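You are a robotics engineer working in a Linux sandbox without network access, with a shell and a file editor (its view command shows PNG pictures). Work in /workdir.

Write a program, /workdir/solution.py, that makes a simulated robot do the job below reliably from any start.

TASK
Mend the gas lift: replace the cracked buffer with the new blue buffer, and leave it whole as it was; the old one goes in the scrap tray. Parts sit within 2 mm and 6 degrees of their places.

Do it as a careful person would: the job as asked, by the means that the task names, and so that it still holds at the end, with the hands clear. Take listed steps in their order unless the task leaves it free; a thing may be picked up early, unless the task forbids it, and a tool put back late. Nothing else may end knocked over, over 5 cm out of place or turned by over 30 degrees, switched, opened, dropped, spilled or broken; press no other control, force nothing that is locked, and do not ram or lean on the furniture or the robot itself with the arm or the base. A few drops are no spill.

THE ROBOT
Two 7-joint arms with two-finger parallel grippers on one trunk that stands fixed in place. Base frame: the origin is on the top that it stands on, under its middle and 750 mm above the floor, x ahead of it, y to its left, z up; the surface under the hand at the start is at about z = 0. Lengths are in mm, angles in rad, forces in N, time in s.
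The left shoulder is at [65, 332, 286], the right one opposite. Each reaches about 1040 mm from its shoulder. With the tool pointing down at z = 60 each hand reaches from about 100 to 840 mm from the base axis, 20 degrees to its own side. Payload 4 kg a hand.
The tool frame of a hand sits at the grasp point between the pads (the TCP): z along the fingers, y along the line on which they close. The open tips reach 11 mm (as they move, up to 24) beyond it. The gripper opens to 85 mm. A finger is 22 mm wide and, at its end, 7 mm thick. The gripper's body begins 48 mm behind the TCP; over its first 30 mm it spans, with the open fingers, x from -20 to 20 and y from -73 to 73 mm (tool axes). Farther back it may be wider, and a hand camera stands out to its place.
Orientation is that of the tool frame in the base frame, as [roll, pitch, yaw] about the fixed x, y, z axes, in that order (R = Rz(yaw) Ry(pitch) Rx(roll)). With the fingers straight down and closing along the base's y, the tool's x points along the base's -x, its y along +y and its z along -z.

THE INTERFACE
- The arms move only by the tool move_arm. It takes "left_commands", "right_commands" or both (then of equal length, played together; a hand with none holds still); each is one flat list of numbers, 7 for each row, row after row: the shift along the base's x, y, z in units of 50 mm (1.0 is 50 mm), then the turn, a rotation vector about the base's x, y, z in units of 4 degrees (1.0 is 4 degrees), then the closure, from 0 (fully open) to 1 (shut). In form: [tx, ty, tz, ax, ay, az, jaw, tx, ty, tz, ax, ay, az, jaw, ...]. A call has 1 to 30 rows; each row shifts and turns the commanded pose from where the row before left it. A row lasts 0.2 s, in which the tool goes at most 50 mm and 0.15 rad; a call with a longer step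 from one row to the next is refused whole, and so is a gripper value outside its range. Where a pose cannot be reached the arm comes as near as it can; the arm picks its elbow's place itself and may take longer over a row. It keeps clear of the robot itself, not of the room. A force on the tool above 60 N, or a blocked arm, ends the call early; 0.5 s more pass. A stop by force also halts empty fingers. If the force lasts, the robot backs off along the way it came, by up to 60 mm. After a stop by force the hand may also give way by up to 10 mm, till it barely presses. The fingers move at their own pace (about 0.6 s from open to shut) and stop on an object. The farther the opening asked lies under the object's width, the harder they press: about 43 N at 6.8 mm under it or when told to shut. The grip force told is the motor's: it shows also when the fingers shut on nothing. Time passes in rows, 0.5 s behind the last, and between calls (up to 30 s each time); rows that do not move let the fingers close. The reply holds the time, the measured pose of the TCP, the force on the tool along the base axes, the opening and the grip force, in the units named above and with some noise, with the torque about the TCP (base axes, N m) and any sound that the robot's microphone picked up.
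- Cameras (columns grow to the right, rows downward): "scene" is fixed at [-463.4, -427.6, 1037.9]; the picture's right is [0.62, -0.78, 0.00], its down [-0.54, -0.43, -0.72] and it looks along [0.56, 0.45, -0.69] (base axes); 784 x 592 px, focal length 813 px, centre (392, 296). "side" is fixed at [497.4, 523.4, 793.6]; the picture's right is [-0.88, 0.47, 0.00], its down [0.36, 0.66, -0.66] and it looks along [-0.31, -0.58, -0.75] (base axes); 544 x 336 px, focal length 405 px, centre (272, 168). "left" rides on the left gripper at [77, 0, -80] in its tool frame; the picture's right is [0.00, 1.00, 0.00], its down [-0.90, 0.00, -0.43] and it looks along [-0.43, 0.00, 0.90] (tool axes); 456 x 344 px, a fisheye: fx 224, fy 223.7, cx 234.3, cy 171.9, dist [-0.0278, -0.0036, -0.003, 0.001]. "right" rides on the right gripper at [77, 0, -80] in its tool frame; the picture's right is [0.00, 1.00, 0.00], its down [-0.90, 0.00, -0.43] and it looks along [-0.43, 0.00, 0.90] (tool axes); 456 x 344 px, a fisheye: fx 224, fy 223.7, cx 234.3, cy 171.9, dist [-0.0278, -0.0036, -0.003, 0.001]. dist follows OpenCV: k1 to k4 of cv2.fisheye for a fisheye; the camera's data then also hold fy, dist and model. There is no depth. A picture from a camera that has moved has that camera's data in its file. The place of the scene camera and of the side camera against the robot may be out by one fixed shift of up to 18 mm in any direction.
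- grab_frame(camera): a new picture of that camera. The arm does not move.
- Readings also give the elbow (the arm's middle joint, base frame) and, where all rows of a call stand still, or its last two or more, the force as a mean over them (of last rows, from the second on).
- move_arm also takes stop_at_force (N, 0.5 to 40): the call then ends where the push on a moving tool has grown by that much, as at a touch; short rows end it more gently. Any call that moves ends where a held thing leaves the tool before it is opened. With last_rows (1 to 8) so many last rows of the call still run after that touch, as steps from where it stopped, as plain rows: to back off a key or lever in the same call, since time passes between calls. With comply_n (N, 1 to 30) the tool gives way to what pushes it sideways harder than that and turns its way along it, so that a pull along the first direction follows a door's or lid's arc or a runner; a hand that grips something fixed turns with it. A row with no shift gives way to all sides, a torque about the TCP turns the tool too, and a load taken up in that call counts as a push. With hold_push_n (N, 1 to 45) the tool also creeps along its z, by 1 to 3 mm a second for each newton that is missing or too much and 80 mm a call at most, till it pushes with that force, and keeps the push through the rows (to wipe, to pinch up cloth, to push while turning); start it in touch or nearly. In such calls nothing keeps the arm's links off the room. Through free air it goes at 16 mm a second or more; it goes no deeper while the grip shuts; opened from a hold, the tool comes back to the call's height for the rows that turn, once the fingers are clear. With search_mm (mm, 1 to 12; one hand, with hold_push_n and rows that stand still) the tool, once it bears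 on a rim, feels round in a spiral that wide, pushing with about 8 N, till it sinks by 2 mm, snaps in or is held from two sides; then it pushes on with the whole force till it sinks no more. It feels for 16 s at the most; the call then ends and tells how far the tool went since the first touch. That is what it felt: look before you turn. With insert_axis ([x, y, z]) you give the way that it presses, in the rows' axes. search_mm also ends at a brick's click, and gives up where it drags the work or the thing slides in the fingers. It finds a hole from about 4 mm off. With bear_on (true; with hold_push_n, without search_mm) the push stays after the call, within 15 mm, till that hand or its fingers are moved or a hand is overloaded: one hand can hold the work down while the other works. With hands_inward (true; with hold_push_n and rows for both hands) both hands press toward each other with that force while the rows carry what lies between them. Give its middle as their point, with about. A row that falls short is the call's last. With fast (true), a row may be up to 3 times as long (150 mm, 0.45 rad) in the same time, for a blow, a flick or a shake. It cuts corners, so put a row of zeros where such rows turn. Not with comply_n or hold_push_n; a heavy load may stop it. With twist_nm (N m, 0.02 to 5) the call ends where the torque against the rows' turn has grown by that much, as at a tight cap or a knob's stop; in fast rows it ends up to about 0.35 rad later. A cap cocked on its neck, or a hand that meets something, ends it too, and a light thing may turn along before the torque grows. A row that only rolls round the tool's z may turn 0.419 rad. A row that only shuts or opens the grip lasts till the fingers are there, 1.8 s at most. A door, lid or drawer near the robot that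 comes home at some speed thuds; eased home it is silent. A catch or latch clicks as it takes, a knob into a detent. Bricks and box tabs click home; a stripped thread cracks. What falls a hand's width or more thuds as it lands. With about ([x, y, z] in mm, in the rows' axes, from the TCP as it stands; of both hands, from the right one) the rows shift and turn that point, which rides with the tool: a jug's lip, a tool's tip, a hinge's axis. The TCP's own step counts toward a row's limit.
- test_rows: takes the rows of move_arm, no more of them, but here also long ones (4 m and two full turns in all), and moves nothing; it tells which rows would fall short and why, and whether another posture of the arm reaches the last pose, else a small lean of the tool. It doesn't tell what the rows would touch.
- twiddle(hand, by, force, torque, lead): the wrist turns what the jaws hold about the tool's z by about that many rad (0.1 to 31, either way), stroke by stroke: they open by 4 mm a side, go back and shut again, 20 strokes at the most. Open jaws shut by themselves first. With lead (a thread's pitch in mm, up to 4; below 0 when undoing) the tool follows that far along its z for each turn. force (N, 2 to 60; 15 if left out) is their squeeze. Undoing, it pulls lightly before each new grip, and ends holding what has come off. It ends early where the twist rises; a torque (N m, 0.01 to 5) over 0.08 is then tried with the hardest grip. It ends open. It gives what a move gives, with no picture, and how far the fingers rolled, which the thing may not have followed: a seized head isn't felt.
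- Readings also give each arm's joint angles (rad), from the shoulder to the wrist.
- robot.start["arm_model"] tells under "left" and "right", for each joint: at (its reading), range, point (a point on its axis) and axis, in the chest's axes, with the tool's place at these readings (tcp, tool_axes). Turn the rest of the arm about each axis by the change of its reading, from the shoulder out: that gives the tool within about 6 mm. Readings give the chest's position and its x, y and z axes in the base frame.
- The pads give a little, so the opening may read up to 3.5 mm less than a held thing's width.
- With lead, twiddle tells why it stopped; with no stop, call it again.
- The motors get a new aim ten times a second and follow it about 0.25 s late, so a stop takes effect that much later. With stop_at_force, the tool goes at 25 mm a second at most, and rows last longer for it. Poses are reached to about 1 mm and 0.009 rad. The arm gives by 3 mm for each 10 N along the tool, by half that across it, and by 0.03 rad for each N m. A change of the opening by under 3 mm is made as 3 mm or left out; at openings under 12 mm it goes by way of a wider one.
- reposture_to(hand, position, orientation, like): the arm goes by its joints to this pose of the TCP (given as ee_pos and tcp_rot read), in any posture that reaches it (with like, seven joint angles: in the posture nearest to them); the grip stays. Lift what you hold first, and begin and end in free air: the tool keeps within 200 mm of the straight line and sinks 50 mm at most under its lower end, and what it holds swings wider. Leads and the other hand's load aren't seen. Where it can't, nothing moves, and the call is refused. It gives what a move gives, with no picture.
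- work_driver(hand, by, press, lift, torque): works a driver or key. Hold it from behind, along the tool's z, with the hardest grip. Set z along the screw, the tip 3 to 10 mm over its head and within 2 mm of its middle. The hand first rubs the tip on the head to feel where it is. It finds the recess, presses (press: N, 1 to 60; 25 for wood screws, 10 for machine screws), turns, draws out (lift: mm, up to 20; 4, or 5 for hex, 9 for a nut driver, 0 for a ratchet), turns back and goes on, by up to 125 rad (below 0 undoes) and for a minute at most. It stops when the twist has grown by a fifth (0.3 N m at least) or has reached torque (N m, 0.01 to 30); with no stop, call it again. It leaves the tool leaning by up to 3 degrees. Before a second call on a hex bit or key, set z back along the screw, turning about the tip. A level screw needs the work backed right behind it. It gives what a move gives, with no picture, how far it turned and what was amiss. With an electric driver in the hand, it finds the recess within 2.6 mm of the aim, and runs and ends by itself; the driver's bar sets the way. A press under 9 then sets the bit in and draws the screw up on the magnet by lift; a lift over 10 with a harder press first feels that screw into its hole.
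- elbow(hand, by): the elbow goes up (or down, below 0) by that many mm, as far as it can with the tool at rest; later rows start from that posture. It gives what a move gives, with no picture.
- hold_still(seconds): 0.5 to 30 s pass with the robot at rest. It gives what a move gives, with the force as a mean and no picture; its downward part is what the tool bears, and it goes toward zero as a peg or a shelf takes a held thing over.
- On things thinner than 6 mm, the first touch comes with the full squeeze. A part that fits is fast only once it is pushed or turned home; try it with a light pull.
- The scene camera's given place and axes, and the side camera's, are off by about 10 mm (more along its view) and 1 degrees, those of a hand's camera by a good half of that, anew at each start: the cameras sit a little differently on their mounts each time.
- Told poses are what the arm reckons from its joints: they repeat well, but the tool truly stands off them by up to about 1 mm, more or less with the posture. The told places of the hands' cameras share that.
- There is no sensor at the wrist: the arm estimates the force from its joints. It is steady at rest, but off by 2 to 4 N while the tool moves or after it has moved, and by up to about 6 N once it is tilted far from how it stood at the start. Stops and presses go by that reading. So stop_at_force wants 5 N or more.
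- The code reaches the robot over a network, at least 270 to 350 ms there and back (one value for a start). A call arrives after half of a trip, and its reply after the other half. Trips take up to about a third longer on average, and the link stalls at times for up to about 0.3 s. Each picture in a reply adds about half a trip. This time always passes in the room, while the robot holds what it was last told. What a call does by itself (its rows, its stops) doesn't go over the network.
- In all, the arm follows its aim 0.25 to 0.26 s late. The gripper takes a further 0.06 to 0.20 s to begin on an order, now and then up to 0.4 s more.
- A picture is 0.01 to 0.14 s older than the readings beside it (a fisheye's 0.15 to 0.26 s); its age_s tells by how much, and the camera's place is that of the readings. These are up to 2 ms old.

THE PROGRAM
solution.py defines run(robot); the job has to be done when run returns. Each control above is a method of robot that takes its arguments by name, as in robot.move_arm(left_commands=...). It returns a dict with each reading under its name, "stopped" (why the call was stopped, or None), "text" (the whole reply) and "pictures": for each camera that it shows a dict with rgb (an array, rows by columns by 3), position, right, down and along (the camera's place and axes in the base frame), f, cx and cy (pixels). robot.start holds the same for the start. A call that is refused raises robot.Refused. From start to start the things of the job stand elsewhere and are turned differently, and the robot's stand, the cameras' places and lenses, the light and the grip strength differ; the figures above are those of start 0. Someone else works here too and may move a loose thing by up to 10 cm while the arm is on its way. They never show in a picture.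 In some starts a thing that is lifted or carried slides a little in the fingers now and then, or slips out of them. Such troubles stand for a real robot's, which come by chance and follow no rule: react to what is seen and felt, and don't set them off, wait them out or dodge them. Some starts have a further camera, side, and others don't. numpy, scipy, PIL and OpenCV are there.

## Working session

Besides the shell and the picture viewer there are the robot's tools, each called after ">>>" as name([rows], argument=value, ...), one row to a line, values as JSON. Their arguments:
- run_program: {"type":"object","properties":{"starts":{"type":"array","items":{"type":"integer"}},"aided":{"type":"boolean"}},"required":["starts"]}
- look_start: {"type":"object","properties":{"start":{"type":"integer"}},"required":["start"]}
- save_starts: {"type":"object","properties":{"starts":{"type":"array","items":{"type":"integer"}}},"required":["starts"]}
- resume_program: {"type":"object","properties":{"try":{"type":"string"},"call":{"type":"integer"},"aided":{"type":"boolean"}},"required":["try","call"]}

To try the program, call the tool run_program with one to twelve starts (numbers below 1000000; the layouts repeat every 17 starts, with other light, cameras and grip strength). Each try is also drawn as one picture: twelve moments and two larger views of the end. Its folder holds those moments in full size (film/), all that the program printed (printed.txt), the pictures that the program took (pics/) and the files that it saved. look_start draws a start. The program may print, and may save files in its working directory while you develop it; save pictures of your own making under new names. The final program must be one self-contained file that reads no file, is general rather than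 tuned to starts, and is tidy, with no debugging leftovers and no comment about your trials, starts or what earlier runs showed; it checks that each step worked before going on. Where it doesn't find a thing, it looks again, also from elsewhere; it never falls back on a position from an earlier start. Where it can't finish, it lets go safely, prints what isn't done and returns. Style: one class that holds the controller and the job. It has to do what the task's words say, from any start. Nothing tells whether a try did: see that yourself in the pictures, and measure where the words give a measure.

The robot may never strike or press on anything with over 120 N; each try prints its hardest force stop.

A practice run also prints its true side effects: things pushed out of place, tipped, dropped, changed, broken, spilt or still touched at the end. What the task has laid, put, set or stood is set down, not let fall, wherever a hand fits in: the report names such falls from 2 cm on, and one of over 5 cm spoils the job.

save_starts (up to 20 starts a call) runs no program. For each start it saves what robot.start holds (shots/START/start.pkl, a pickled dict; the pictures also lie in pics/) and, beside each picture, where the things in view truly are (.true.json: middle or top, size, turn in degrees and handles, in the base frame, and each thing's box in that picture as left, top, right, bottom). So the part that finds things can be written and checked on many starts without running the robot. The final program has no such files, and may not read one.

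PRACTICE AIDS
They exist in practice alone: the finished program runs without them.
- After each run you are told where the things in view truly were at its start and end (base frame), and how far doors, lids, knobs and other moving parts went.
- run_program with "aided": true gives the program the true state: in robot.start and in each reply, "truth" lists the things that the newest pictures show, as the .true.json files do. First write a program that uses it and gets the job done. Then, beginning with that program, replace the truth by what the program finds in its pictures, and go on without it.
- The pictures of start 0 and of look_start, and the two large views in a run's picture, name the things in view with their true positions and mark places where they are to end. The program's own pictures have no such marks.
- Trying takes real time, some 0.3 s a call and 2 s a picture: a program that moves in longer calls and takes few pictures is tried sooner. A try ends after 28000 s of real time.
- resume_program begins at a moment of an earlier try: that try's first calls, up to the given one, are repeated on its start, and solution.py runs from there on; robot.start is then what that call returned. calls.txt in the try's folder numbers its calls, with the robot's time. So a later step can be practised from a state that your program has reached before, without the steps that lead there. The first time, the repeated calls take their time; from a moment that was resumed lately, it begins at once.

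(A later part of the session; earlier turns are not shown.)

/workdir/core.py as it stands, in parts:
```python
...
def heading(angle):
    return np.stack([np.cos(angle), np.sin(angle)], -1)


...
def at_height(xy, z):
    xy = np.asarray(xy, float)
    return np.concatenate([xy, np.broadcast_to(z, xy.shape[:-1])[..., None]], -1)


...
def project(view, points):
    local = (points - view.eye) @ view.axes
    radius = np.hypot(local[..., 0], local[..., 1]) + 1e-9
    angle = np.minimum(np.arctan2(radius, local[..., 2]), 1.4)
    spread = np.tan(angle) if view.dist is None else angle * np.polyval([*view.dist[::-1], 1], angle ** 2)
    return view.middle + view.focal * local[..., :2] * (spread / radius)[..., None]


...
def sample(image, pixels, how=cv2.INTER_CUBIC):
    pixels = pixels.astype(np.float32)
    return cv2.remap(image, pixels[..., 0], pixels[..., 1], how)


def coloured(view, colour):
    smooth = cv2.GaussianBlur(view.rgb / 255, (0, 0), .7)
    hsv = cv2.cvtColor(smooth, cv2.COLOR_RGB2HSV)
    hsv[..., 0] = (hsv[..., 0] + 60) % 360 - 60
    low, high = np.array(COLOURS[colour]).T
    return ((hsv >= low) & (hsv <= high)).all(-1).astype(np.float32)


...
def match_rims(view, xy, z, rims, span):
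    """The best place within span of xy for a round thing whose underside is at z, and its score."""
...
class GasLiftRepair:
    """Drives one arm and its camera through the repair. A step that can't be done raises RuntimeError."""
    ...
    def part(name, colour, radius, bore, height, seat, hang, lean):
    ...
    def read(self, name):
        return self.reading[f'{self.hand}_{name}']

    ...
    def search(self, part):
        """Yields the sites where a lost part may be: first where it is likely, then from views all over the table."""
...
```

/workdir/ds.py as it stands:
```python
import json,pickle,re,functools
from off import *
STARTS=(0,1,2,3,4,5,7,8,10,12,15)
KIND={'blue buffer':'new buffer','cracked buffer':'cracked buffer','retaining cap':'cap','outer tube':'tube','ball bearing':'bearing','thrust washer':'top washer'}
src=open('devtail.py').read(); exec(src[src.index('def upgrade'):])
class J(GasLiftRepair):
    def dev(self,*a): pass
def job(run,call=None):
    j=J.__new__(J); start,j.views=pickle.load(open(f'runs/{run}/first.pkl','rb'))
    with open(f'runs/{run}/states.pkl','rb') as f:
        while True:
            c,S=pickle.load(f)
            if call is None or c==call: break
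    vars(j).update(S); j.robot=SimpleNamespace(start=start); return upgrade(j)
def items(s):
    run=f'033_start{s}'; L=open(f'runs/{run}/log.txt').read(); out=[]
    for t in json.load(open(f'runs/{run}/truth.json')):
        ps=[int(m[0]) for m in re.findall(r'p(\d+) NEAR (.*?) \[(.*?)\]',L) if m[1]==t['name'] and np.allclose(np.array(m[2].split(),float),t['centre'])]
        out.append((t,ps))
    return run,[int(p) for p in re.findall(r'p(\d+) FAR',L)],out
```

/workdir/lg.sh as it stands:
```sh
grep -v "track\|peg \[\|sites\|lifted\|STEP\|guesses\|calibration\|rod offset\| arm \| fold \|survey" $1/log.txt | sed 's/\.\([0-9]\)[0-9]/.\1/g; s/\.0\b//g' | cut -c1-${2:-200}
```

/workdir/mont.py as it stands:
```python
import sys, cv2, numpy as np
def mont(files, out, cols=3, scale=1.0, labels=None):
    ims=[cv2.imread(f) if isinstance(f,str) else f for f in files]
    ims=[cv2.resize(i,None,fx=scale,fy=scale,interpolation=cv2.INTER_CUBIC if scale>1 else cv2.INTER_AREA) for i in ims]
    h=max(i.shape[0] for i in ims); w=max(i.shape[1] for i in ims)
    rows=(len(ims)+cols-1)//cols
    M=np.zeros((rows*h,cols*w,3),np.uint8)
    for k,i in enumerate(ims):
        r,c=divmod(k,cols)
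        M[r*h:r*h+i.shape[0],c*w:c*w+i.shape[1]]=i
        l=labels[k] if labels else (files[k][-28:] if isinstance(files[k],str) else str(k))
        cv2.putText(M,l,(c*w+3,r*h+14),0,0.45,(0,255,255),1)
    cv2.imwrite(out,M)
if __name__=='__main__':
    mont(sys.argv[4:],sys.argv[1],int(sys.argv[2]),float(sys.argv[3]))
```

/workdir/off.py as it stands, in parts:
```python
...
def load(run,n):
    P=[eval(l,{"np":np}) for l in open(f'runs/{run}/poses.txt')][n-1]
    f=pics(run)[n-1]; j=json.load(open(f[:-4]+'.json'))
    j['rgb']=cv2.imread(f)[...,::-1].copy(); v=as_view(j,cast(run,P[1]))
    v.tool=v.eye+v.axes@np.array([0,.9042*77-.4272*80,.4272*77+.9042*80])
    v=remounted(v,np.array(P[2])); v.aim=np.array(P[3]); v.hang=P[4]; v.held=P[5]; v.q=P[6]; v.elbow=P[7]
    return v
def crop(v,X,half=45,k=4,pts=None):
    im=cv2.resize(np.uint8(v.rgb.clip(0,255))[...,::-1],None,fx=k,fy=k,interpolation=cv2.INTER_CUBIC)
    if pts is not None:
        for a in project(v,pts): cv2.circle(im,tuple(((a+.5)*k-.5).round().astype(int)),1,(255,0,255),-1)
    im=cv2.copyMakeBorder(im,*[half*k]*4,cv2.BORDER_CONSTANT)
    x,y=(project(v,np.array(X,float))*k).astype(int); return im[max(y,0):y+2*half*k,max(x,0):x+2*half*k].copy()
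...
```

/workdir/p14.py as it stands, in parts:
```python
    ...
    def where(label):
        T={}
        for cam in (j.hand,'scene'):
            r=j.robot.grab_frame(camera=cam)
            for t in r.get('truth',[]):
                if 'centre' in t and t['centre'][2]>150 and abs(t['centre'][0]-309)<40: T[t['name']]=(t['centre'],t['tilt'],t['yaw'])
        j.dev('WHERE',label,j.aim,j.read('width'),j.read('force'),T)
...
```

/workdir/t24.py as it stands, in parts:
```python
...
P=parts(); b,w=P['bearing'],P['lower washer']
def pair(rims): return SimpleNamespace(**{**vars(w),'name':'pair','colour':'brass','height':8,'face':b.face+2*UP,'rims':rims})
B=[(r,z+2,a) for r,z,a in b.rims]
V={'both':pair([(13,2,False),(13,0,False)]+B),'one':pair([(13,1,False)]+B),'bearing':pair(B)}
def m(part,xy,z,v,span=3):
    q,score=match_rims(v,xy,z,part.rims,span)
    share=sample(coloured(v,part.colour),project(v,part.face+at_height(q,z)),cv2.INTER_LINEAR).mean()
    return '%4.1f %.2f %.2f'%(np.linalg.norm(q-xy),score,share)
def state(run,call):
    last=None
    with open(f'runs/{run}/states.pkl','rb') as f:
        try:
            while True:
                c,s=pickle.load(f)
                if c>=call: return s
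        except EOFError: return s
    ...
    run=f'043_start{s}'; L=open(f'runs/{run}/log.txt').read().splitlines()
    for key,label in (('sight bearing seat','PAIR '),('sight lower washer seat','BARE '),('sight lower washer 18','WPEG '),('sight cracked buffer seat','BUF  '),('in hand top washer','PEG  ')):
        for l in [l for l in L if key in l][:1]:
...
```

```bash
cd /workdir && python3 - <<'E'
s=open('t24.py').read()
s=s.replace("""    return '%4.1f %.2f %.2f'%(np.linalg.norm(q-xy),score,share)""","""    px=project(v,part.face+at_height(q,z)); g=sample(v.rgb.mean(-1),px)
    C.append(crop(v,np.r_[q,z+4],24,3))
    return '%4.1f %.2f %.2f glint %.2f %.2f'%(np.linalg.norm(q-xy),score,share,abs(np.diff(g,axis=1)).mean()/g.mean(),g.std()/g.mean())""")
s=s.replace("def m(","C=[]\ndef m(").replace("V={'both':pair([(13,2,False),(13,0,False)]+B),'one':pair([(13,1,False)]+B),'bearing':pair(B)}","V={'both':pair([(13,2,False),(13,0,False)]+B)}")
s=s.replace("('in hand top washer','PEG  ')","('in hand top washer','PEG  '),('sight bearing 9','FLAT ')")
s=s.replace("            else:\n","            elif label=='FLAT ':\n                if not S['parts'][4].site: continue\n                xy,z=W(S['parts'][4].site),7\n            else:\n")
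s+="mont(C[:48],'v/a.png',12,1,['']*48)\n"
open('t25.py','w').write(s)
E
python3 t25.py | sort -k2,2 -s
```

```text
31 BARE  both  3.0 0.23 0.00 glint 0.07 0.12
32 BARE  both  3.2 0.02 0.05 glint 0.25 0.33
33 BARE  both  2.9 0.23 0.05 glint 0.07 0.12
34 BARE  both  4.4 0.10 0.01 glint 0.08 0.14
35 BARE  both  0.2 0.20 0.02 glint 0.06 0.10
36 BARE  both  3.6 0.20 0.00 glint 0.11 0.19
37 BARE  both  3.2 0.18 0.00 glint 0.05 0.08
38 BARE  both  3.7 0.30 0.00 glint 0.09 0.21
39 BARE  both  2.9 0.24 0.00 glint 0.08 0.13
41 BARE  both  3.3 0.22 0.02 glint 0.08 0.11
42 BARE  both  3.0 0.24 0.00 glint 0.07 0.11
31 BUF   both  3.8 0.29 0.94 glint 0.11 0.15
33 BUF   both  4.1 0.25 0.96 glint 0.10 0.15
35 BUF   both  3.9 0.25 0.90 glint 0.11 0.16
36 BUF   both  3.2 0.26 0.95 glint 0.14 0.18
37 BUF   both  3.8 0.21 0.88 glint 0.11 0.14
38 BUF   both  4.0 0.25 0.83 glint 0.12 0.17
39 BUF   both  3.8 0.23 0.89 glint 0.13 0.17
41 BUF   both  3.4 0.27 0.97 glint 0.14 0.19
42 BUF   both  3.6 0.28 0.94 glint 0.13 0.23
31 FLAT  both  0.0 0.32 0.86 glint 0.32 0.26
32 FLAT  both  0.4 0.29 0.81 glint 0.37 0.36
33 FLAT  both  0.0 0.37 0.85 glint 0.27 0.22
34 FLAT  both  1.2 0.28 0.75 glint 0.28 0.56
35 FLAT  both  0.3 0.34 0.86 glint 0.35 0.27
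36 FLAT  both  0.2 0.36 0.77 glint 0.38 0.33
37 FLAT  both  0.0 0.31 0.93 glint 0.19 0.18
38 FLAT  both  0.4 0.36 1.00 glint 0.16 0.13
39 FLAT  both  0.2 0.35 0.89 glint 0.25 0.20
41 FLAT  both  0.0 0.34 0.88 glint 0.34 0.26
42 FLAT  both  0.2 0.27 0.84 glint 0.40 0.33
31 PAIR  both  0.7 0.24 0.85 glint 0.34 0.30
32 PAIR  both  0.8 0.29 0.87 glint 0.35 0.29
33 PAIR  both  0.3 0.34 0.86 glint 0.26 0.23
34 PAIR  both  0.9 0.21 0.90 glint 0.19 0.18
35 PAIR  both  1.3 0.29 0.73 glint 0.30 0.27
36 PAIR  both  0.4 0.25 0.78 glint 0.45 0.36
37 PAIR  both  0.3 0.25 0.88 glint 0.20 0.19
38 PAIR  both  0.8 0.21 0.87 glint 0.15 0.16
39 PAIR  both  1.5 0.25 0.83 glint 0.23 0.20
41 PAIR  both  1.0 0.26 0.75 glint 0.31 0.28
42 PAIR  both  1.6 0.23 0.73 glint 0.28 0.28
31 PEG   both  3.6 0.22 1.00 glint 0.06 0.18
32 PEG   both  0.4 0.25 1.00 glint 0.05 0.15
33 PEG   both  1.2 0.24 1.00 glint 0.05 0.15
34 PEG   both  3.1 0.20 1.00 glint 0.04 0.12
35 PEG   both  3.8 0.21 1.00 glint 0.06 0.18
36 PEG   both  2.1 0.18 1.00 glint 0.06 0.21
37 PEG   both  3.0 0.23 1.00 glint 0.05 0.17
38 PEG   both  3.6 0.28 1.00 glint 0.05 0.09
39 PEG   both  0.8 0.30 1.00 glint 0.04 0.14
40 PEG   both  3.2 0.16 1.00 glint 0.05 0.15
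41 PEG   both  0.8 0.22 1.00 glint 0.06 0.17
42 PEG   both  4.7 0.17 1.00 glint 0.05 0.16
31 WPEG  both  3.0 0.16 0.06 glint 0.03 0.03
33 WPEG  both  1.8 0.21 0.02 glint 0.01 0.02
35 WPEG  both  1.9 0.16 0.02 glint 0.03 0.04
36 WPEG  both  0.8 0.24 0.13 glint 0.03 0.06
37 WPEG  both  0.4 0.18 0.09 glint 0.02 0.04
38 WPEG  both  0.8 0.37 0.00 glint 0.02 0.08
39 WPEG  both  1.3 0.21 0.03 glint 0.02 0.03
41 WPEG  both  0.3 0.21 0.10 glint 0.02 0.05
42 WPEG  both  3.2 0.21 0.07 glint 0.02 0.03
```

View /workdir/v/a.png

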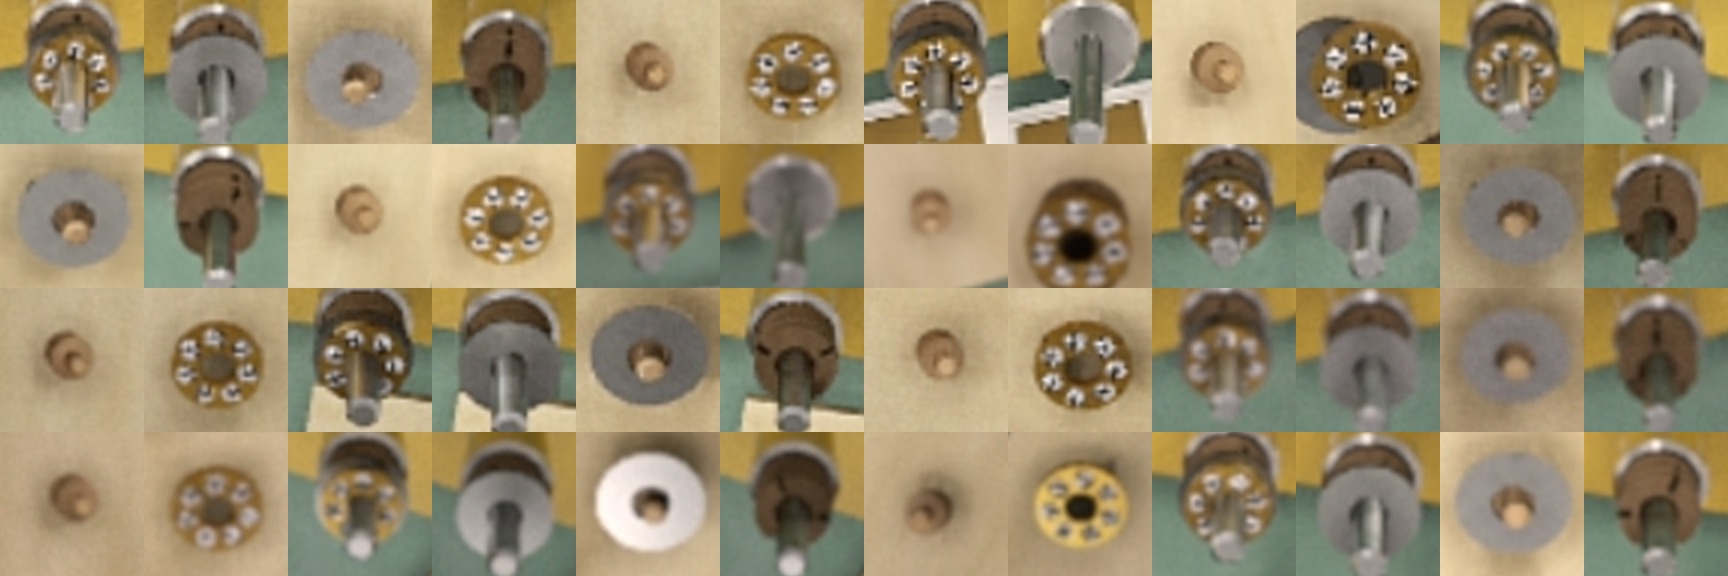

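```bash
cd /workdir && sed -i 's|    return .%4.1f %.2f %.2f glint.*|    g=sample(v.rgb[...,2].copy(),px); F=abs(np.fft.rfft(g,axis=1)); return "%4.1f %.2f %.2f balls"%(np.linalg.norm(q-xy),score,share)+str(F[:,8]/F[:,0])+" %.3f"%(abs(np.fft.rfft(g.mean(0))[8])/g.mean(0).sum())|' t25.py && python3 t25.py | sort -k2,2 -s
```

```text
31 BARE  both  3.0 0.23 0.00 balls[0.02 0.02 0.03] 0.022
32 BARE  both  3.2 0.02 0.05 balls[0.07 0.1  0.08] 0.066
33 BARE  both  2.9 0.23 0.05 balls[0.02 0.02 0.02] 0.017
34 BARE  both  4.4 0.10 0.01 balls[0.01 0.01 0.01] 0.008
35 BARE  both  0.2 0.20 0.02 balls[0.02 0.03 0.01] 0.015
36 BARE  both  3.6 0.20 0.00 balls[0.02 0.03 0.03] 0.028
37 BARE  both  3.2 0.18 0.00 balls[0.01 0.01 0.  ] 0.004
38 BARE  both  3.7 0.30 0.00 balls[0.01 0.01 0.  ] 0.005
39 BARE  both  2.9 0.24 0.00 balls[0.03 0.03 0.02] 0.025
41 BARE  both  3.3 0.22 0.02 balls[0.01 0.02 0.02] 0.014
42 BARE  both  3.0 0.24 0.00 balls[0.01 0.02 0.02] 0.015
31 BUF   both  3.8 0.29 0.94 balls[0.05 0.05 0.03] 0.042
33 BUF   both  4.1 0.25 0.96 balls[0.01 0.04 0.04] 0.028
35 BUF   both  3.9 0.25 0.90 balls[0.03 0.03 0.05] 0.036
36 BUF   both  3.2 0.26 0.95 balls[0.   0.05 0.04] 0.032
37 BUF   both  3.8 0.21 0.88 balls[0.02 0.03 0.03] 0.027
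38 BUF   both  4.0 0.25 0.83 balls[0.02 0.04 0.03] 0.029
39 BUF   both  3.8 0.23 0.89 balls[0.04 0.06 0.05] 0.049
41 BUF   both  3.4 0.27 0.97 balls[0.02 0.05 0.06] 0.039
42 BUF   both  3.6 0.28 0.94 balls[0.04 0.04 0.05] 0.039
31 FLAT  both  0.0 0.32 0.86 balls[0.11 0.03 0.09] 0.071
32 FLAT  both  0.4 0.29 0.81 balls[0.02 0.04 0.11] 0.035
33 FLAT  both  0.0 0.37 0.85 balls[0.06 0.04 0.11] 0.045
34 FLAT  both  1.2 0.28 0.75 balls[0.06 0.04 0.09] 0.028
35 FLAT  both  0.3 0.34 0.86 balls[0.1  0.05 0.17] 0.089
36 FLAT  both  0.2 0.36 0.77 balls[0.08 0.04 0.12] 0.050
37 FLAT  both  0.0 0.31 0.93 balls[0.06 0.05 0.06] 0.054
38 FLAT  both  0.4 0.36 1.00 balls[0.   0.02 0.02] 0.012
39 FLAT  both  0.2 0.35 0.89 balls[0.05 0.02 0.04] 0.031
41 FLAT  both  0.0 0.34 0.88 balls[0.07 0.04 0.06] 0.037
42 FLAT  both  0.2 0.27 0.84 balls[0.01 0.03 0.03] 0.003
31 PAIR  both  0.7 0.24 0.85 balls[0.04 0.02 0.08] 0.031
32 PAIR  both  0.8 0.29 0.87 balls[0.04 0.03 0.07] 0.020
33 PAIR  both  0.3 0.34 0.86 balls[0.04 0.03 0.07] 0.035
34 PAIR  both  0.9 0.21 0.90 balls[0.01 0.03 0.03] 0.021
35 PAIR  both  1.3 0.29 0.73 balls[0.04 0.02 0.08] 0.034
36 PAIR  both  0.4 0.25 0.78 balls[0.09 0.07 0.07] 0.072
37 PAIR  both  0.3 0.25 0.88 balls[0.03 0.03 0.03] 0.021
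38 PAIR  both  0.8 0.21 0.87 balls[0.01 0.05 0.07] 0.045
39 PAIR  both  1.5 0.25 0.83 balls[0.04 0.04 0.09] 0.060
41 PAIR  both  1.0 0.26 0.75 balls[0.1  0.06 0.13] 0.090
42 PAIR  both  1.6 0.23 0.73 balls[0.04 0.01 0.13] 0.038
31 PEG   both  3.6 0.22 1.00 balls[0.01 0.   0.02] 0.004
32 PEG   both  0.4 0.25 1.00 balls[0.01 0.01 0.  ] 0.001
33 PEG   both  1.2 0.24 1.00 balls[0.   0.01 0.02] 0.006
34 PEG   both  3.1 0.20 1.00 balls[0.   0.01 0.01] 0.006
35 PEG   both  3.8 0.21 1.00 balls[0.01 0.01 0.01] 0.005
36 PEG   both  2.1 0.18 1.00 balls[0.   0.   0.02] 0.005
37 PEG   both  3.0 0.23 1.00 balls[0.01 0.   0.  ] 0.004
38 PEG   both  3.6 0.28 1.00 balls[0.01 0.01 0.  ] 0.003
39 PEG   both  0.8 0.30 1.00 balls[0.   0.01 0.01] 0.003
40 PEG   both  3.2 0.16 1.00 balls[0.01 0.01 0.  ] 0.002
41 PEG   both  0.8 0.22 1.00 balls[0.01 0.01 0.01] 0.009
42 PEG   both  4.7 0.17 1.00 balls[0.   0.   0.01] 0.003
31 WPEG  both  3.0 0.16 0.06 balls[0. 0. 0.] 0.001
33 WPEG  both  1.8 0.21 0.02 balls[0. 0. 0.] 0.001
35 WPEG  both  1.9 0.16 0.02 balls[0.01 0.   0.01] 0.004
36 WPEG  both  0.8 0.24 0.13 balls[0.   0.01 0.  ] 0.001
37 WPEG  both  0.4 0.18 0.09 balls[0. 0. 0.] 0.003
38 WPEG  both  0.8 0.37 0.00 balls[0. 0. 0.] 0.001
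39 WPEG  both  1.3 0.21 0.03 balls[0. 0. 0.] 0.001
41 WPEG  both  0.3 0.21 0.10 balls[0. 0. 0.] 0.001
42 WPEG  both  3.2 0.21 0.07 balls[0.01 0.   0.  ] 0.003
```

```bash
cd /workdir && sed -i 's|F\[:,8\]|F[:,9]|; s|mean(0))\[8\]|mean(0))[9]|' t25.py && python3 t25.py | sort -k2,2 -s | awk '{print $2,$NF}' | python3 -c "
import sys,collections
A=collections.defaultdict(list)
for l in sys.stdin: k,v=l.split(); A[k].append(v)
for k,v in A.items(): print(k,*sorted(v))"
```

```text
BARE 0.005 0.009 0.011 0.011 0.012 0.013 0.013 0.018 0.019 0.021 0.049
BUF 0.010 0.015 0.021 0.022 0.022 0.023 0.030 0.036 0.047
FLAT 0.009 0.012 0.025 0.030 0.032 0.045 0.048 0.060 0.062 0.070 0.071
PAIR 0.002 0.014 0.020 0.021 0.021 0.026 0.032 0.032 0.036 0.051 0.061
PEG 0.000 0.002 0.002 0.002 0.003 0.004 0.004 0.004 0.004 0.007 0.007 0.007
WPEG 0.001 0.001 0.001 0.001 0.001 0.002 0.003 0.003 0.003
```

```bash
cd /workdir && python3 - <<'E'
s=open('t25.py').read()
i=s.index('    g=sample(v.rgb[...,2]'); k=s.index('\n',i)
s=s[:i]+'''    ring=at_height(q+np.array([6.5,7.5,8.5])[:,None,None]*heading(np.linspace(0,2*np.pi,64,endpoint=False)),z+6.5); g=sample(v.rgb[...,2].copy(),project(v,ring)).mean(0); F=abs(np.fft.rfft(g)); return str((100*F[5:20]/F[0]).round().astype(int))'''+s[k:]
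s=s.replace("crop(v,np.r_[q,z+4],24,3)","crop(v,np.r_[q,z+4],22,8)").replace("mont(C[:48],'v/a.png',12,1,['']*48)","mont([C[i] for i in (0,5,9,15,25,31,37,47)],'v/a.png',4,1,['']*48)")
open('t26.py','w').write(s)
E
python3 t26.py | sort -k2,2 -s | grep "FLAT\|PAIR\|BUF"
```

```text
31 BUF   both [6 4 1 5 3 2 3 3 1 2 2 1 1 0 1]
33 BUF   both [1 3 1 2 2 1 0 3 1 1 1 0 1 1 0]
35 BUF   both [4 2 1 2 2 1 1 2 2 1 1 1 1 1 0]
36 BUF   both [5 3 1 2 5 1 2 3 1 1 2 1 1 1 0]
37 BUF   both [5 1 1 2 1 1 1 2 1 1 0 0 0 1 0]
38 BUF   both [4 3 0 2 2 1 2 1 1 1 0 1 0 0 0]
39 BUF   both [2 5 1 4 2 2 2 2 1 2 0 1 1 0 1]
41 BUF   both [5 4 1 3 5 1 4 3 1 2 2 0 1 1 0]
42 BUF   both [2 4 1 4 0 2 3 1 3 1 1 1 0 0 1]
31 FLAT  both [ 2  7 16  7  2  4  2  3  9  6  2  3  1  0  2]
32 FLAT  both [ 2  7 22  7  1  3  7  3  1  9  3  2  6  3  4]
33 FLAT  both [ 3  3 16  1  3  2  1  1  6  6  3  2  1  1  1]
34 FLAT  both [9 9 3 1 1 3 3 3 2 2 2 1 1 0 1]
35 FLAT  both [ 3 12 16  7  1  2  3  0  4  4  6  2  2  3  2]
36 FLAT  both [ 2  5 23  5  3  2  2  3  7  7  4  3  4  0  2]
37 FLAT  both [ 3  2 14  3  1  2  2  2  2  3  2  1  0  0  1]
38 FLAT  both [2 2 3 0 4 2 1 1 1 1 0 1 0 1 1]
39 FLAT  both [ 2  5 14  3  4  0  1  2  2  5  3  0  1  1  1]
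41 FLAT  both [ 2  4 21  3  2  3  2  2  2  7  1  1  1  1  1]
42 FLAT  both [ 6  3 19  4  2  3  3  2  4 11  3  3  2  3  1]
31 PAIR  both [ 5  7 14  3  5  2  1  4  2  8  3  2  2  2  2]
32 PAIR  both [ 4 10 13  1  1  6  1  5  8 11  4  1  3  1  0]
33 PAIR  both [ 4  2 10  5  3  3  2  2  1  4  5  0  1  1  1]
34 PAIR  both [4 4 8 2 1 1 1 2 1 2 1 0 0 0 0]
35 PAIR  both [ 5  3 14  4  3  4  2  0  5  2  4  4  2  1  1]
36 PAIR  both [ 5  3 20 11  3  2  3  3  7  6  1  3  2  1  2]
37 PAIR  both [7 5 7 2 4 1 3 1 1 3 1 0 1 0 0]
38 PAIR  both [4 6 4 4 3 1 2 2 0 1 0 1 1 0 0]
39 PAIR  both [ 2  3 12  5  1  2  1  1  3  3  3  0  1  1  1]
41 PAIR  both [ 2  5 11  8  3  4  2  3  2  5  3  1  1  0  1]
42 PAIR  both [ 5  2 13  1  3  1  2  1  2  3  5  2  1  1  0]
```

View /workdir/v/a.png

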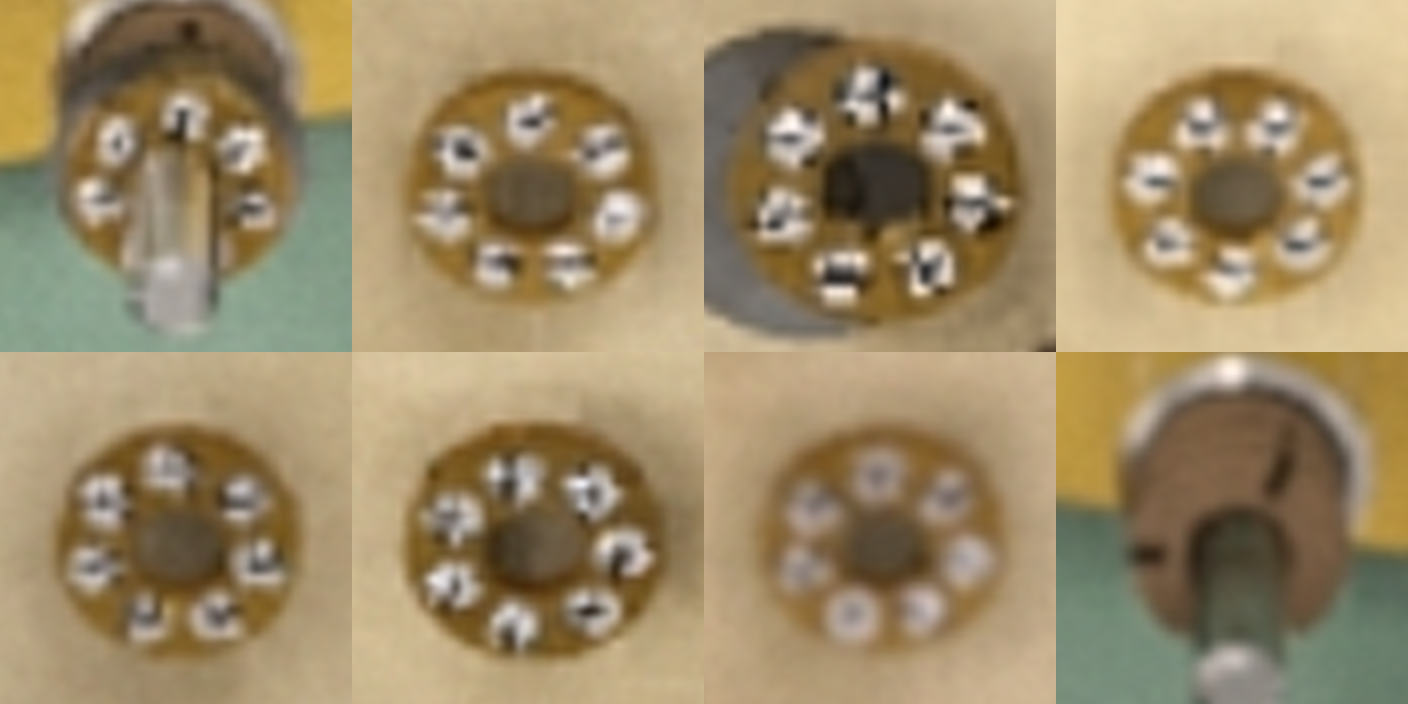

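```bash
cd /workdir && python3 - <<'E'
s=open('t25.py').read()
i=s.index('    g=sample(v.rgb[...,2]'); k=s.index('\n',i)
s=s[:i]+'''    R=sample(v.rgb,px).mean(0); g=(R[:,0]-R[:,2])/(R[:,0]+R[:,2]); return '%.3f'%(abs(np.fft.rfft(g)[7])/24)'''+s[k:]
open('t26.py','w').write(s)
E
python3 t26.py | sort -k2,2 -s | awk '{print $2,$NF}' | python3 -c "
import sys,collections
A=collections.defaultdict(list)
for l in sys.stdin: k,v=l.split(); A[k].append(v)
for k,v in A.items(): print(k,*sorted(v))"
```

```text
BARE 0.000 0.000 0.001 0.001 0.001 0.002 0.002 0.002 0.002 0.002 0.005
BUF 0.002 0.002 0.004 0.004 0.004 0.005 0.005 0.006 0.010
FLAT 0.012 0.045 0.060 0.061 0.075 0.075 0.077 0.082 0.087 0.096 0.102
PAIR 0.035 0.042 0.044 0.045 0.052 0.055 0.056 0.057 0.066 0.073 0.083
PEG 0.001 0.001 0.001 0.001 0.001 0.001 0.001 0.002 0.002 0.002 0.002 0.004
WPEG 0.000 0.000 0.000 0.000 0.000 0.001 0.001 0.001 0.002
```

```bash
cd /workdir && sh lg.sh runs/043_start31 150 | sed -n '/^41[0-9]/,/^47[0-9]/p' | head -30; grep -h "sight .* seat" runs/043*/log.txt | python3 -c "
import sys,re,collections,numpy as np
A=collections.defaultdict(list)
for l in sys.stdin:
    m=re.search(r'sight (.*) seat \[(\S+) (\S+)\] (\S+) (\S+)',l)
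    A[m[1]].append((round(float(np.hypot(float(m[2]),float(m[3]))),1),float(m[4]),float(m[5])))
for k,v in A.items():
    v=[x for x in v if x[1]>=.15 and x[2]>.3]; print(k,len(v),sorted(v)[::-1][:4], 'low',sorted(v,key=lambda x:x[1])[:2], [x[0] for x in sorted(v) if x[0]<3][-3:])"
```

```text
412 c219 p43 sight bearing 9 [0 0] 0.4 0.7
420 c222 p43 grip bearing 21.6 24.3 [0.8, -1.9, 0.4] [0 -0.7 0.3] [0, np.float64(0.198369851485174)]
428 c227 p44 in hand bearing 0.7 -0.2 0.3 21.6
433 c229 p44 touch [0.2]
440 c235 p45 sight bearing 9 [0.3 0.2] 0.4 0.8
440 c236 p45 plan bearing 0 [330.3 -328.5 34.5 -0 0] [268.9 -94.9 207.5 -0 0]
443 c239 p46 sight bearing 9 [-1.1 0] 0.4 0.8
450 c242 p46 grip bearing 21.6 23.6 [1.5, -1.6, 1.2] [-0.1 -0.7 -0.3] [0, np.float64(0.192295152545503)]
460 c247 p47 in hand bearing 1.5 0.4 0.3 21.6
465 c249 p47 touch [-11.4 15.6]
469 c250 p47 touch [-27.5 -0.5]
469 c250 p47 down 0 -0.5 -27.5 [2.3, -1.2, -0.4]
474 c253 p48 sight bearing seat [0.9 -0.7] 0.2 0.7
cap 19 [(1.1, 0.36, 1.0), (1.0, 0.47, 1.0), (0.9, 0.53, 1.0), (0.8, 0.52, 1.0)] low [(0.2, 0.36, 1.0), (1.1, 0.36, 1.0)] [0.9, 1.0, 1.1]
top washer 19 [(1.0, 0.62, 1.0), (1.0, 0.58, 1.0), (0.7, 0.6, 1.0), (0.7, 0.59, 1.0)] low [(0.4, 0.54, 1.0), (0.4, 0.55, 1.0)] [0.7, 1.0, 1.0]
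tube 19 [(1.0, 0.66, 1.0), (0.7, 0.66, 1.0), (0.6, 0.68, 1.0), (0.6, 0.66, 1.0)] low [(0.2, 0.6, 1.0), (0.6, 0.6, 1.0)] [0.6, 0.7, 1.0]
bearing 18 [(3.5, 0.27, 0.91), (3.5, 0.25, 0.9), (2.0, 0.25, 0.74), (1.3, 0.32, 0.71)] low [(0.6, 0.23, 0.96), (0.4, 0.24, 0.78)] [1.3, 1.3, 2.0]
lower washer 34 [(4.4, 0.25, 0.65), (4.2, 0.24, 0.68), (3.9, 0.24, 0.67), (3.8, 0.27, 0.7)] low [(3.1, 0.23, 0.57), (3.9, 0.24, 0.67)] [1.1, 1.1, 1.2]
cracked buffer 9 [(1.1, 0.34, 0.8), (1.1, 0.32, 0.78), (0.9, 0.33, 0.82), (0.8, 0.34, 0.85)] low [(0.5, 0.29, 0.82), (0.3, 0.3, 0.8)] [0.9, 1.1, 1.1]
new buffer 9 [(1.2, 0.35, 0.83), (0.8, 0.4, 0.83), (0.8, 0.37, 0.82), (0.8, 0.34, 0.82)] low [(0.0, 0.33, 0.77), (0.8, 0.34, 0.82)] [0.8, 0.8, 1.2]
upper washer 7 [(0.8, 0.36, 1.0), (0.7, 0.42, 1.0), (0.6, 0.41, 1.0), (0.2, 0.52, 1.0)] low [(0.8, 0.36, 1.0), (0.2, 0.39, 1.0)] [0.6, 0.7, 0.8]
```

```bash
cd /workdir && grep -v "track\|sites\|lifted\|STEP" runs/043_start31/log.txt | grep -n "bearing\|MISHAP" | cut -c1-150 | head -30; grep "sight bearing seat" runs/043*/log.txt | cut -c1-120 | grep "0\.9[01]$"
```

```text
44:201 c109 p21 plan bearing 0.00 [269.02 -94.76 207.50 -0.00 0.00] [324.95 -258.85 34.50 -0.00 0.00]
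45:206 c112 p22 sight bearing seat [0.55 0.55] 0.25 0.85
46:215 c115 p22 grip bearing 21.60 23.10 [0.3, -0.6, -1.7] [-0.04 -0.35 -0.10] [0, np.float64(0.2004444550424845)]
47:224 c120 p23 in hand bearing 0.95 0.40 0.33 21.60
49:234 c125 p24 sight bearing 9.00 [-0.40 0.40] 0.43 0.86
78:380 c195 p36 plan bearing 0.00 [324.41 -257.27 34.50 -0.00 0.00] [269.12 -94.79 207.50 -0.00 0.00]
79:385 c198 p37 sight bearing 9.00 [0.95 -6.35] 0.05 1.00
80:385 c198 p37 MISHAP the bearing is not where it was 33.70 [324.41 -257.27 68.50 -0.00 0.00]
81:397 c207 p40 sight bearing 9.00 [-2.80 -5.25] 0.04 1.00
82:402 c211 p41 guesses bearing [0.15 0.14 0.34 0.13 0.10]
83:408 c215 p42 sight bearing 9.00 [0.55 -1.85] 0.43 0.79
84:408 c216 p42 plan bearing 0.05 [335.50 -284.57 34.50 -0.11 0.00] [328.93 -327.93 34.50 -0.00 0.00]
85:412 c219 p43 sight bearing 9.00 [0.00 0.00] 0.43 0.78
86:420 c222 p43 grip bearing 21.60 24.30 [0.8, -1.9, 0.4] [0.00 -0.73 0.30] [0, np.float64(0.1998369851485174)]
87:428 c227 p44 in hand bearing 0.75 -0.20 0.36 21.60
89:440 c235 p45 sight bearing 9.00 [0.35 0.20] 0.40 0.83
90:440 c236 p45 plan bearing 0.00 [330.30 -328.56 34.50 -0.00 0.00] [268.96 -94.92 207.50 -0.00 0.00]
91:443 c239 p46 sight bearing 9.00 [-1.10 0.00] 0.43 0.85
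92:450 c242 p46 grip bearing 21.60 23.60 [1.5, -1.6, 1.2] [-0.18 -0.72 -0.30] [0, np.float64(0.1992295152545503)]
93:460 c247 p47 in hand bearing 1.50 0.40 0.33 21.60
97:474 c253 p48 sight bearing seat [0.95 -0.75] 0.28 0.70
runs/043_start34/log.txt:204 c111 p22 sight bearing seat [1.10 0.00] 0.25 0.90
runs/043_start39/log.txt:442 c218 p40 sight bearing seat [-3.20 1.30] 0.27 0.91
runs/043_start41/log.txt:419 c209 p39 sight bearing seat [-1.50 -3.20] 0.25 0.90
```

```bash
cd /workdir && grep -B9 -A12 "c218 p40 sight bearing seat" runs/043_start39/log.txt | grep -v "track\|STEP" | cut -c1-120; python3 - <<'E'
from off import *
import pickle
C=[]
for run,p in (('043_start39',40),('043_start41',39),('043_start39',22),('043_start41',22)):
    v=load(run,p); X=np.r_[v.aim[:2],186]; C.append(crop(v,X,26,7))
mont(C,'v/a.png',4,1,['']*4)
E
```

```text
411 c205 p38 sight bearing 9.00 [-0.40 0.00] 0.44 0.92
419 c208 p38 grip bearing 21.10 30.30 [-0.2, 0.6, 2.0] [-0.39 -0.70 0.20] [0, np.float64(0.1823459524702637)]
422 c209 p38 lifted [0.8, 1.3, -0.9] [-0.10 0.02 0.10]
429 c213 p39 in hand bearing 0.77 -0.05 0.31 21.10
437 c215 p39 touch [-27.10 -0.10]
437 c215 p39 down 0 -0.10 -27.10 [0.3, -2.0, 2.0]
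442 c218 p40 sight bearing seat [-3.20 1.30] 0.27 0.91
442 c219 p40 plan upper washer 0.00 [238.85 -26.53 43.30 -0.20 0.00] [178.31 118.97 208.30 -0.20 0.00]
447 c222 p41 sight upper washer 23.00 [-1.05 0.10] 0.37 1.00
455 c225 p41 grip upper washer 25.70 29.80 [-0.1, -0.3, 0.7] [0.40 -0.08 0.20] [0, np.float64(0.14443979975997537)]
457 c226 p41 lifted [0.4, -0.4, -0.6] [1.14 -0.03 0.10]
464 c230 p42 in hand upper washer 0.34 0.07 0.39 25.70
471 c232 p42 touch [-20.70 0.30]
471 c232 p42 down 0 0.30 -20.70 [0.2, -0.5, 0.3]
476 c235 p43 sight upper washer seat [0.00 0.00] 0.44 1.00Traceback (most recent call last):
  File "<stdin>", line 6, in <module>
  File "/workdir/mont.py", line 4, in mont
    ims=[cv2.resize(i,None,fx=scale,fy=scale,interpolation=cv2.INTER_CUBIC if scale>1 else cv2.INTER_AREA) for i in ims]
         ~~~~~~~~~~^^^^^^^^^^^^^^^^^^^^^^^^^^^^^^^^^^^^^^^^^^^^^^^^^^^^^^^^^^^^^^^^^^^^^^^^^^^^^^^^^^^^^^^
cv2.error: OpenCV(4.12.0) /io/opencv/modules/imgproc/src/resize.cpp:4208: error: (-215:Assertion failed) !ssize.empty() in function 'resize'
```

View /workdir/v/a.png

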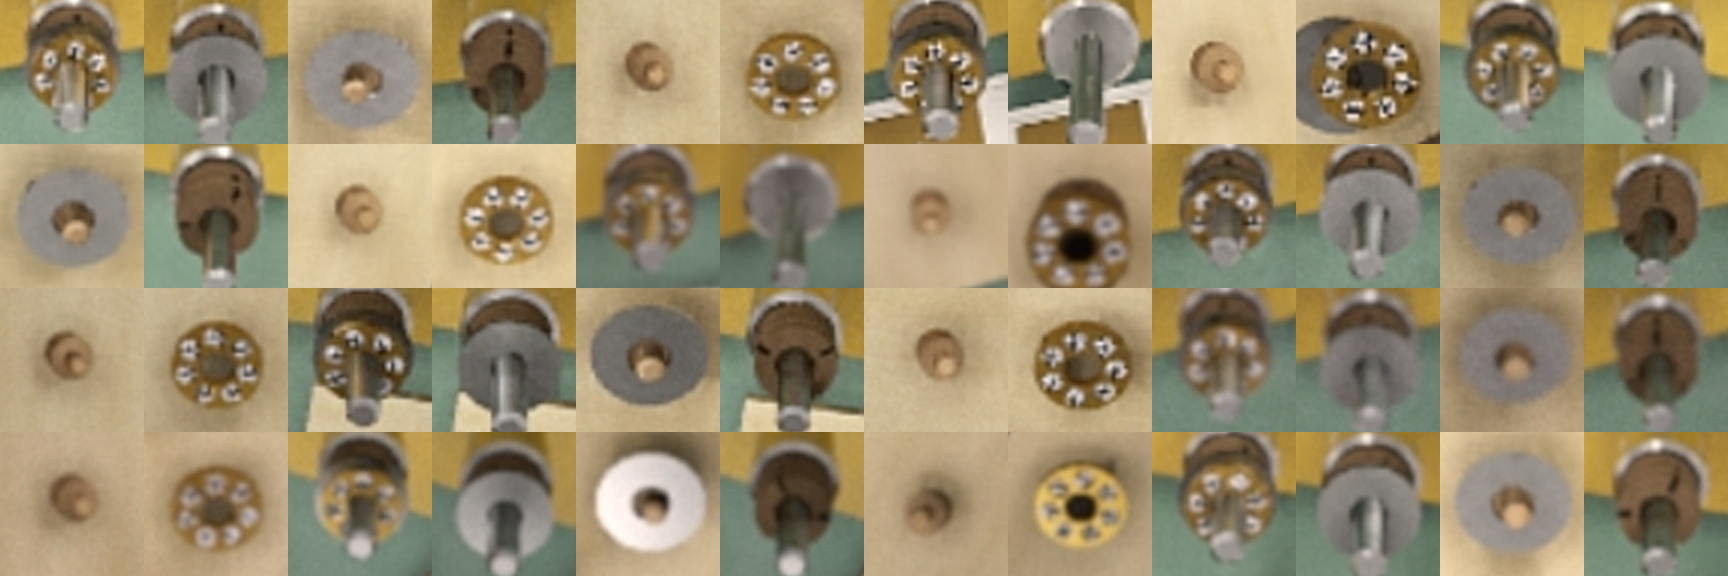

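```bash
cd /workdir && python3 - <<'E'
from off import *
C=[]
for run,p in (('043_start39',40),('043_start41',39),('043_start39',23),('043_start41',22)):
    v=load(run,p); X=np.r_[v.aim[:2],186]; C.append(crop(v,X,26,7))
mont(C,'v/b.png',4,1,['']*4)
E
```

```text
(no output)
```

View /workdir/v/b.png

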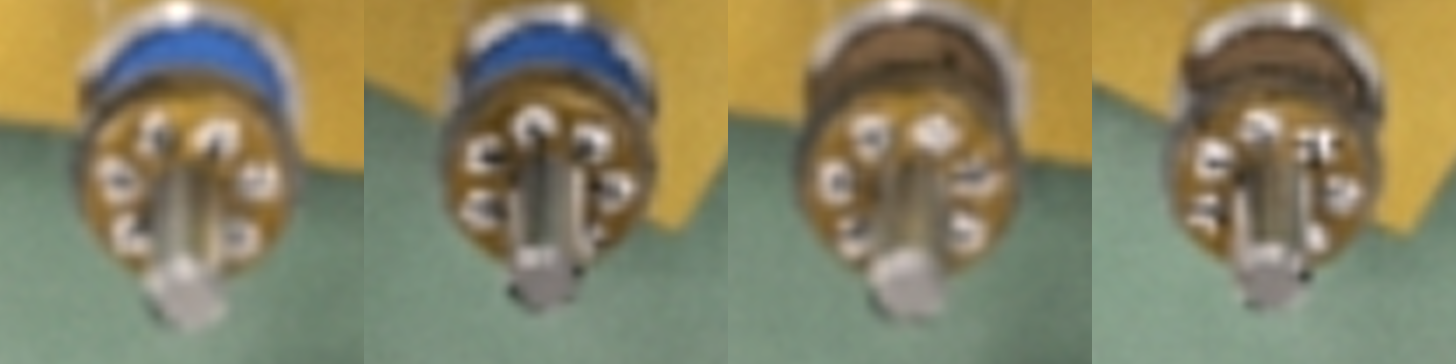

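```bash
cd /workdir && cat > t27.py <<'E'
exec(open('t24.py').read().split('for s in range')[0])
import collections
A=collections.defaultdict(list)
for s in range(31,43):
    run=f'043_start{s}'; L=open(f'runs/{run}/log.txt').read().splitlines(); n=collections.Counter()
    for l in L:
        k=re.search(r'c(\d+) p(\d+) sight (.*) seat',l)
        if not k: continue
        n[k[3]]+=1
        if n[k[3]]>6: continue
        v=load(run,int(k[2])); S=state(run,int(k[1])); xy=GasLiftRepair.where(S['rod'])
        part=V['both'] if k[3]=='bearing' else P[k[3]]
        q,score=match_rims(v,xy,part.seat,part.rims,.75)
        px=project(v,part.face+at_height(q,part.seat))
        share=sample(coloured(v,part.colour),px,cv2.INTER_LINEAR).mean()
        R=sample(v.rgb,px).mean(0); g=(R[:,0]-R[:,2])/(R[:,0]+R[:,2])
        A[k[3]].append((round(float(score),2),round(float(share),2),s)+((round(abs(np.fft.rfft(g)[7])/24,3).item(),) if k[3]=='bearing' else ()))
for k,v in A.items(): print(k,*sorted(v)[:26])
E
python3 t27.py
```

```text
cap (0.12, 0.0, 36) (0.36, 1.0, 38) (0.36, 1.0, 38) (0.46, 1.0, 37) (0.46, 1.0, 40) (0.47, 1.0, 37) (0.48, 1.0, 36) (0.49, 1.0, 34) (0.5, 1.0, 41) (0.51, 1.0, 31) (0.51, 1.0, 42) (0.52, 1.0, 31) (0.52, 1.0, 33) (0.52, 1.0, 35) (0.53, 1.0, 32) (0.53, 1.0, 42) (0.54, 1.0, 39) (0.54, 1.0, 41) (0.55, 1.0, 33) (0.56, 1.0, 39)
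top washer (0.54, 1.0, 36) (0.55, 1.0, 34) (0.57, 1.0, 39) (0.58, 1.0, 40) (0.58, 1.0, 41) (0.59, 1.0, 31) (0.59, 1.0, 33) (0.6, 1.0, 32) (0.6, 1.0, 33) (0.6, 1.0, 37) (0.6, 1.0, 39) (0.61, 1.0, 31) (0.61, 1.0, 35) (0.62, 1.0, 37) (0.62, 1.0, 38) (0.62, 1.0, 42) (0.63, 1.0, 41) (0.63, 1.0, 42) (0.65, 1.0, 38)
tube (0.6, 1.0, 37) (0.6, 1.0, 37) (0.61, 1.0, 38) (0.61, 1.0, 40) (0.62, 1.0, 32) (0.62, 1.0, 34) (0.62, 1.0, 38) (0.64, 1.0, 35) (0.64, 1.0, 41) (0.65, 1.0, 31) (0.65, 1.0, 36) (0.65, 1.0, 39) (0.66, 1.0, 39) (0.66, 1.0, 41) (0.66, 1.0, 42) (0.67, 1.0, 31) (0.67, 1.0, 42) (0.68, 1.0, 33) (0.71, 1.0, 33)
bearing (0.08, 0.02, 36, 0.0020000000949949026) (0.17, 0.01, 35, 0.0010000000474974513) (0.17, 0.01, 35, 0.0020000000949949026) (0.18, 0.0, 35, 0.0010000000474974513) (0.18, 0.0, 36, 0.0010000000474974513) (0.19, 0.0, 35, 0.0010000000474974513) (0.19, 0.0, 42, 0.0010000000474974513) (0.19, 0.02, 35, 0.0010000000474974513) (0.21, 0.87, 38, 0.04500000178813934) (0.21, 0.9, 34, 0.041999999433755875) (0.23, 0.74, 42, 0.050999999046325684) (0.24, 0.85, 31, 0.0729999989271164) (0.25, 0.78, 36, 0.08299999684095383) (0.25, 0.83, 39, 0.04399999976158142) (0.25, 0.88, 37, 0.03500000014901161) (0.26, 0.75, 41, 0.054999999701976776) (0.26, 0.9, 38, 0.04600000008940697) (0.26, 0.96, 37, 0.04100000113248825) (0.28, 0.77, 42, 0.05000000074505806) (0.29, 0.79, 41, 0.052000001072883606) (0.29, 0.81, 39, 0.052000001072883606) (0.29, 0.87, 32, 0.06599999964237213) (0.3, 0.72, 35, 0.061000000685453415) (0.31, 0.7, 31, 0.041999999433755875) (0.34, 0.78, 33, 0.052000001072883606) (0.34, 0.86, 33, 0.05700000002980232)
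lower washer (-0.04, 0.75, 32) (-0.03, 0.76, 32) (-0.01, 0.84, 34) (-0.01, 0.93, 34) (0.0, 0.83, 32) (-0.0, 0.91, 34) (0.05, 0.65, 32) (0.06, 0.67, 32) (0.07, 0.63, 32) (0.16, 0.6, 34) (0.2, 0.58, 34) (0.2, 0.6, 34) (0.28, 1.0, 37) (0.29, 0.97, 36) (0.3, 1.0, 41) (0.31, 1.0, 31) (0.31, 1.0, 37) (0.32, 1.0, 41) (0.34, 0.98, 36) (0.34, 1.0, 39) (0.35, 0.97, 33) (0.35, 1.0, 31) (0.36, 1.0, 35) (0.37, 0.97, 33) (0.37, 1.0, 35) (0.37, 1.0, 39)
cracked buffer (0.29, 0.82, 42) (0.3, 0.8, 37) (0.31, 0.8, 39) (0.32, 0.78, 36) (0.33, 0.82, 31) (0.33, 0.82, 41) (0.34, 0.8, 35) (0.34, 0.85, 33) (0.37, 0.74, 38)
new buffer (0.33, 0.77, 37) (0.34, 0.82, 39) (0.35, 0.83, 33) (0.37, 0.82, 35) (0.37, 0.83, 36) (0.39, 0.82, 31) (0.4, 0.81, 38) (0.4, 0.81, 42) (0.4, 0.83, 41)
upper washer (0.11, 0.4, 40) (0.11, 0.41, 40) (0.15, 0.3, 40) (0.15, 0.31, 40) (0.16, 0.25, 40) (0.16, 0.26, 40) (0.36, 1.0, 37) (0.39, 1.0, 41) (0.41, 1.0, 31) (0.42, 1.0, 33) (0.42, 1.0, 42) (0.44, 1.0, 39) (0.52, 1.0, 38)
```

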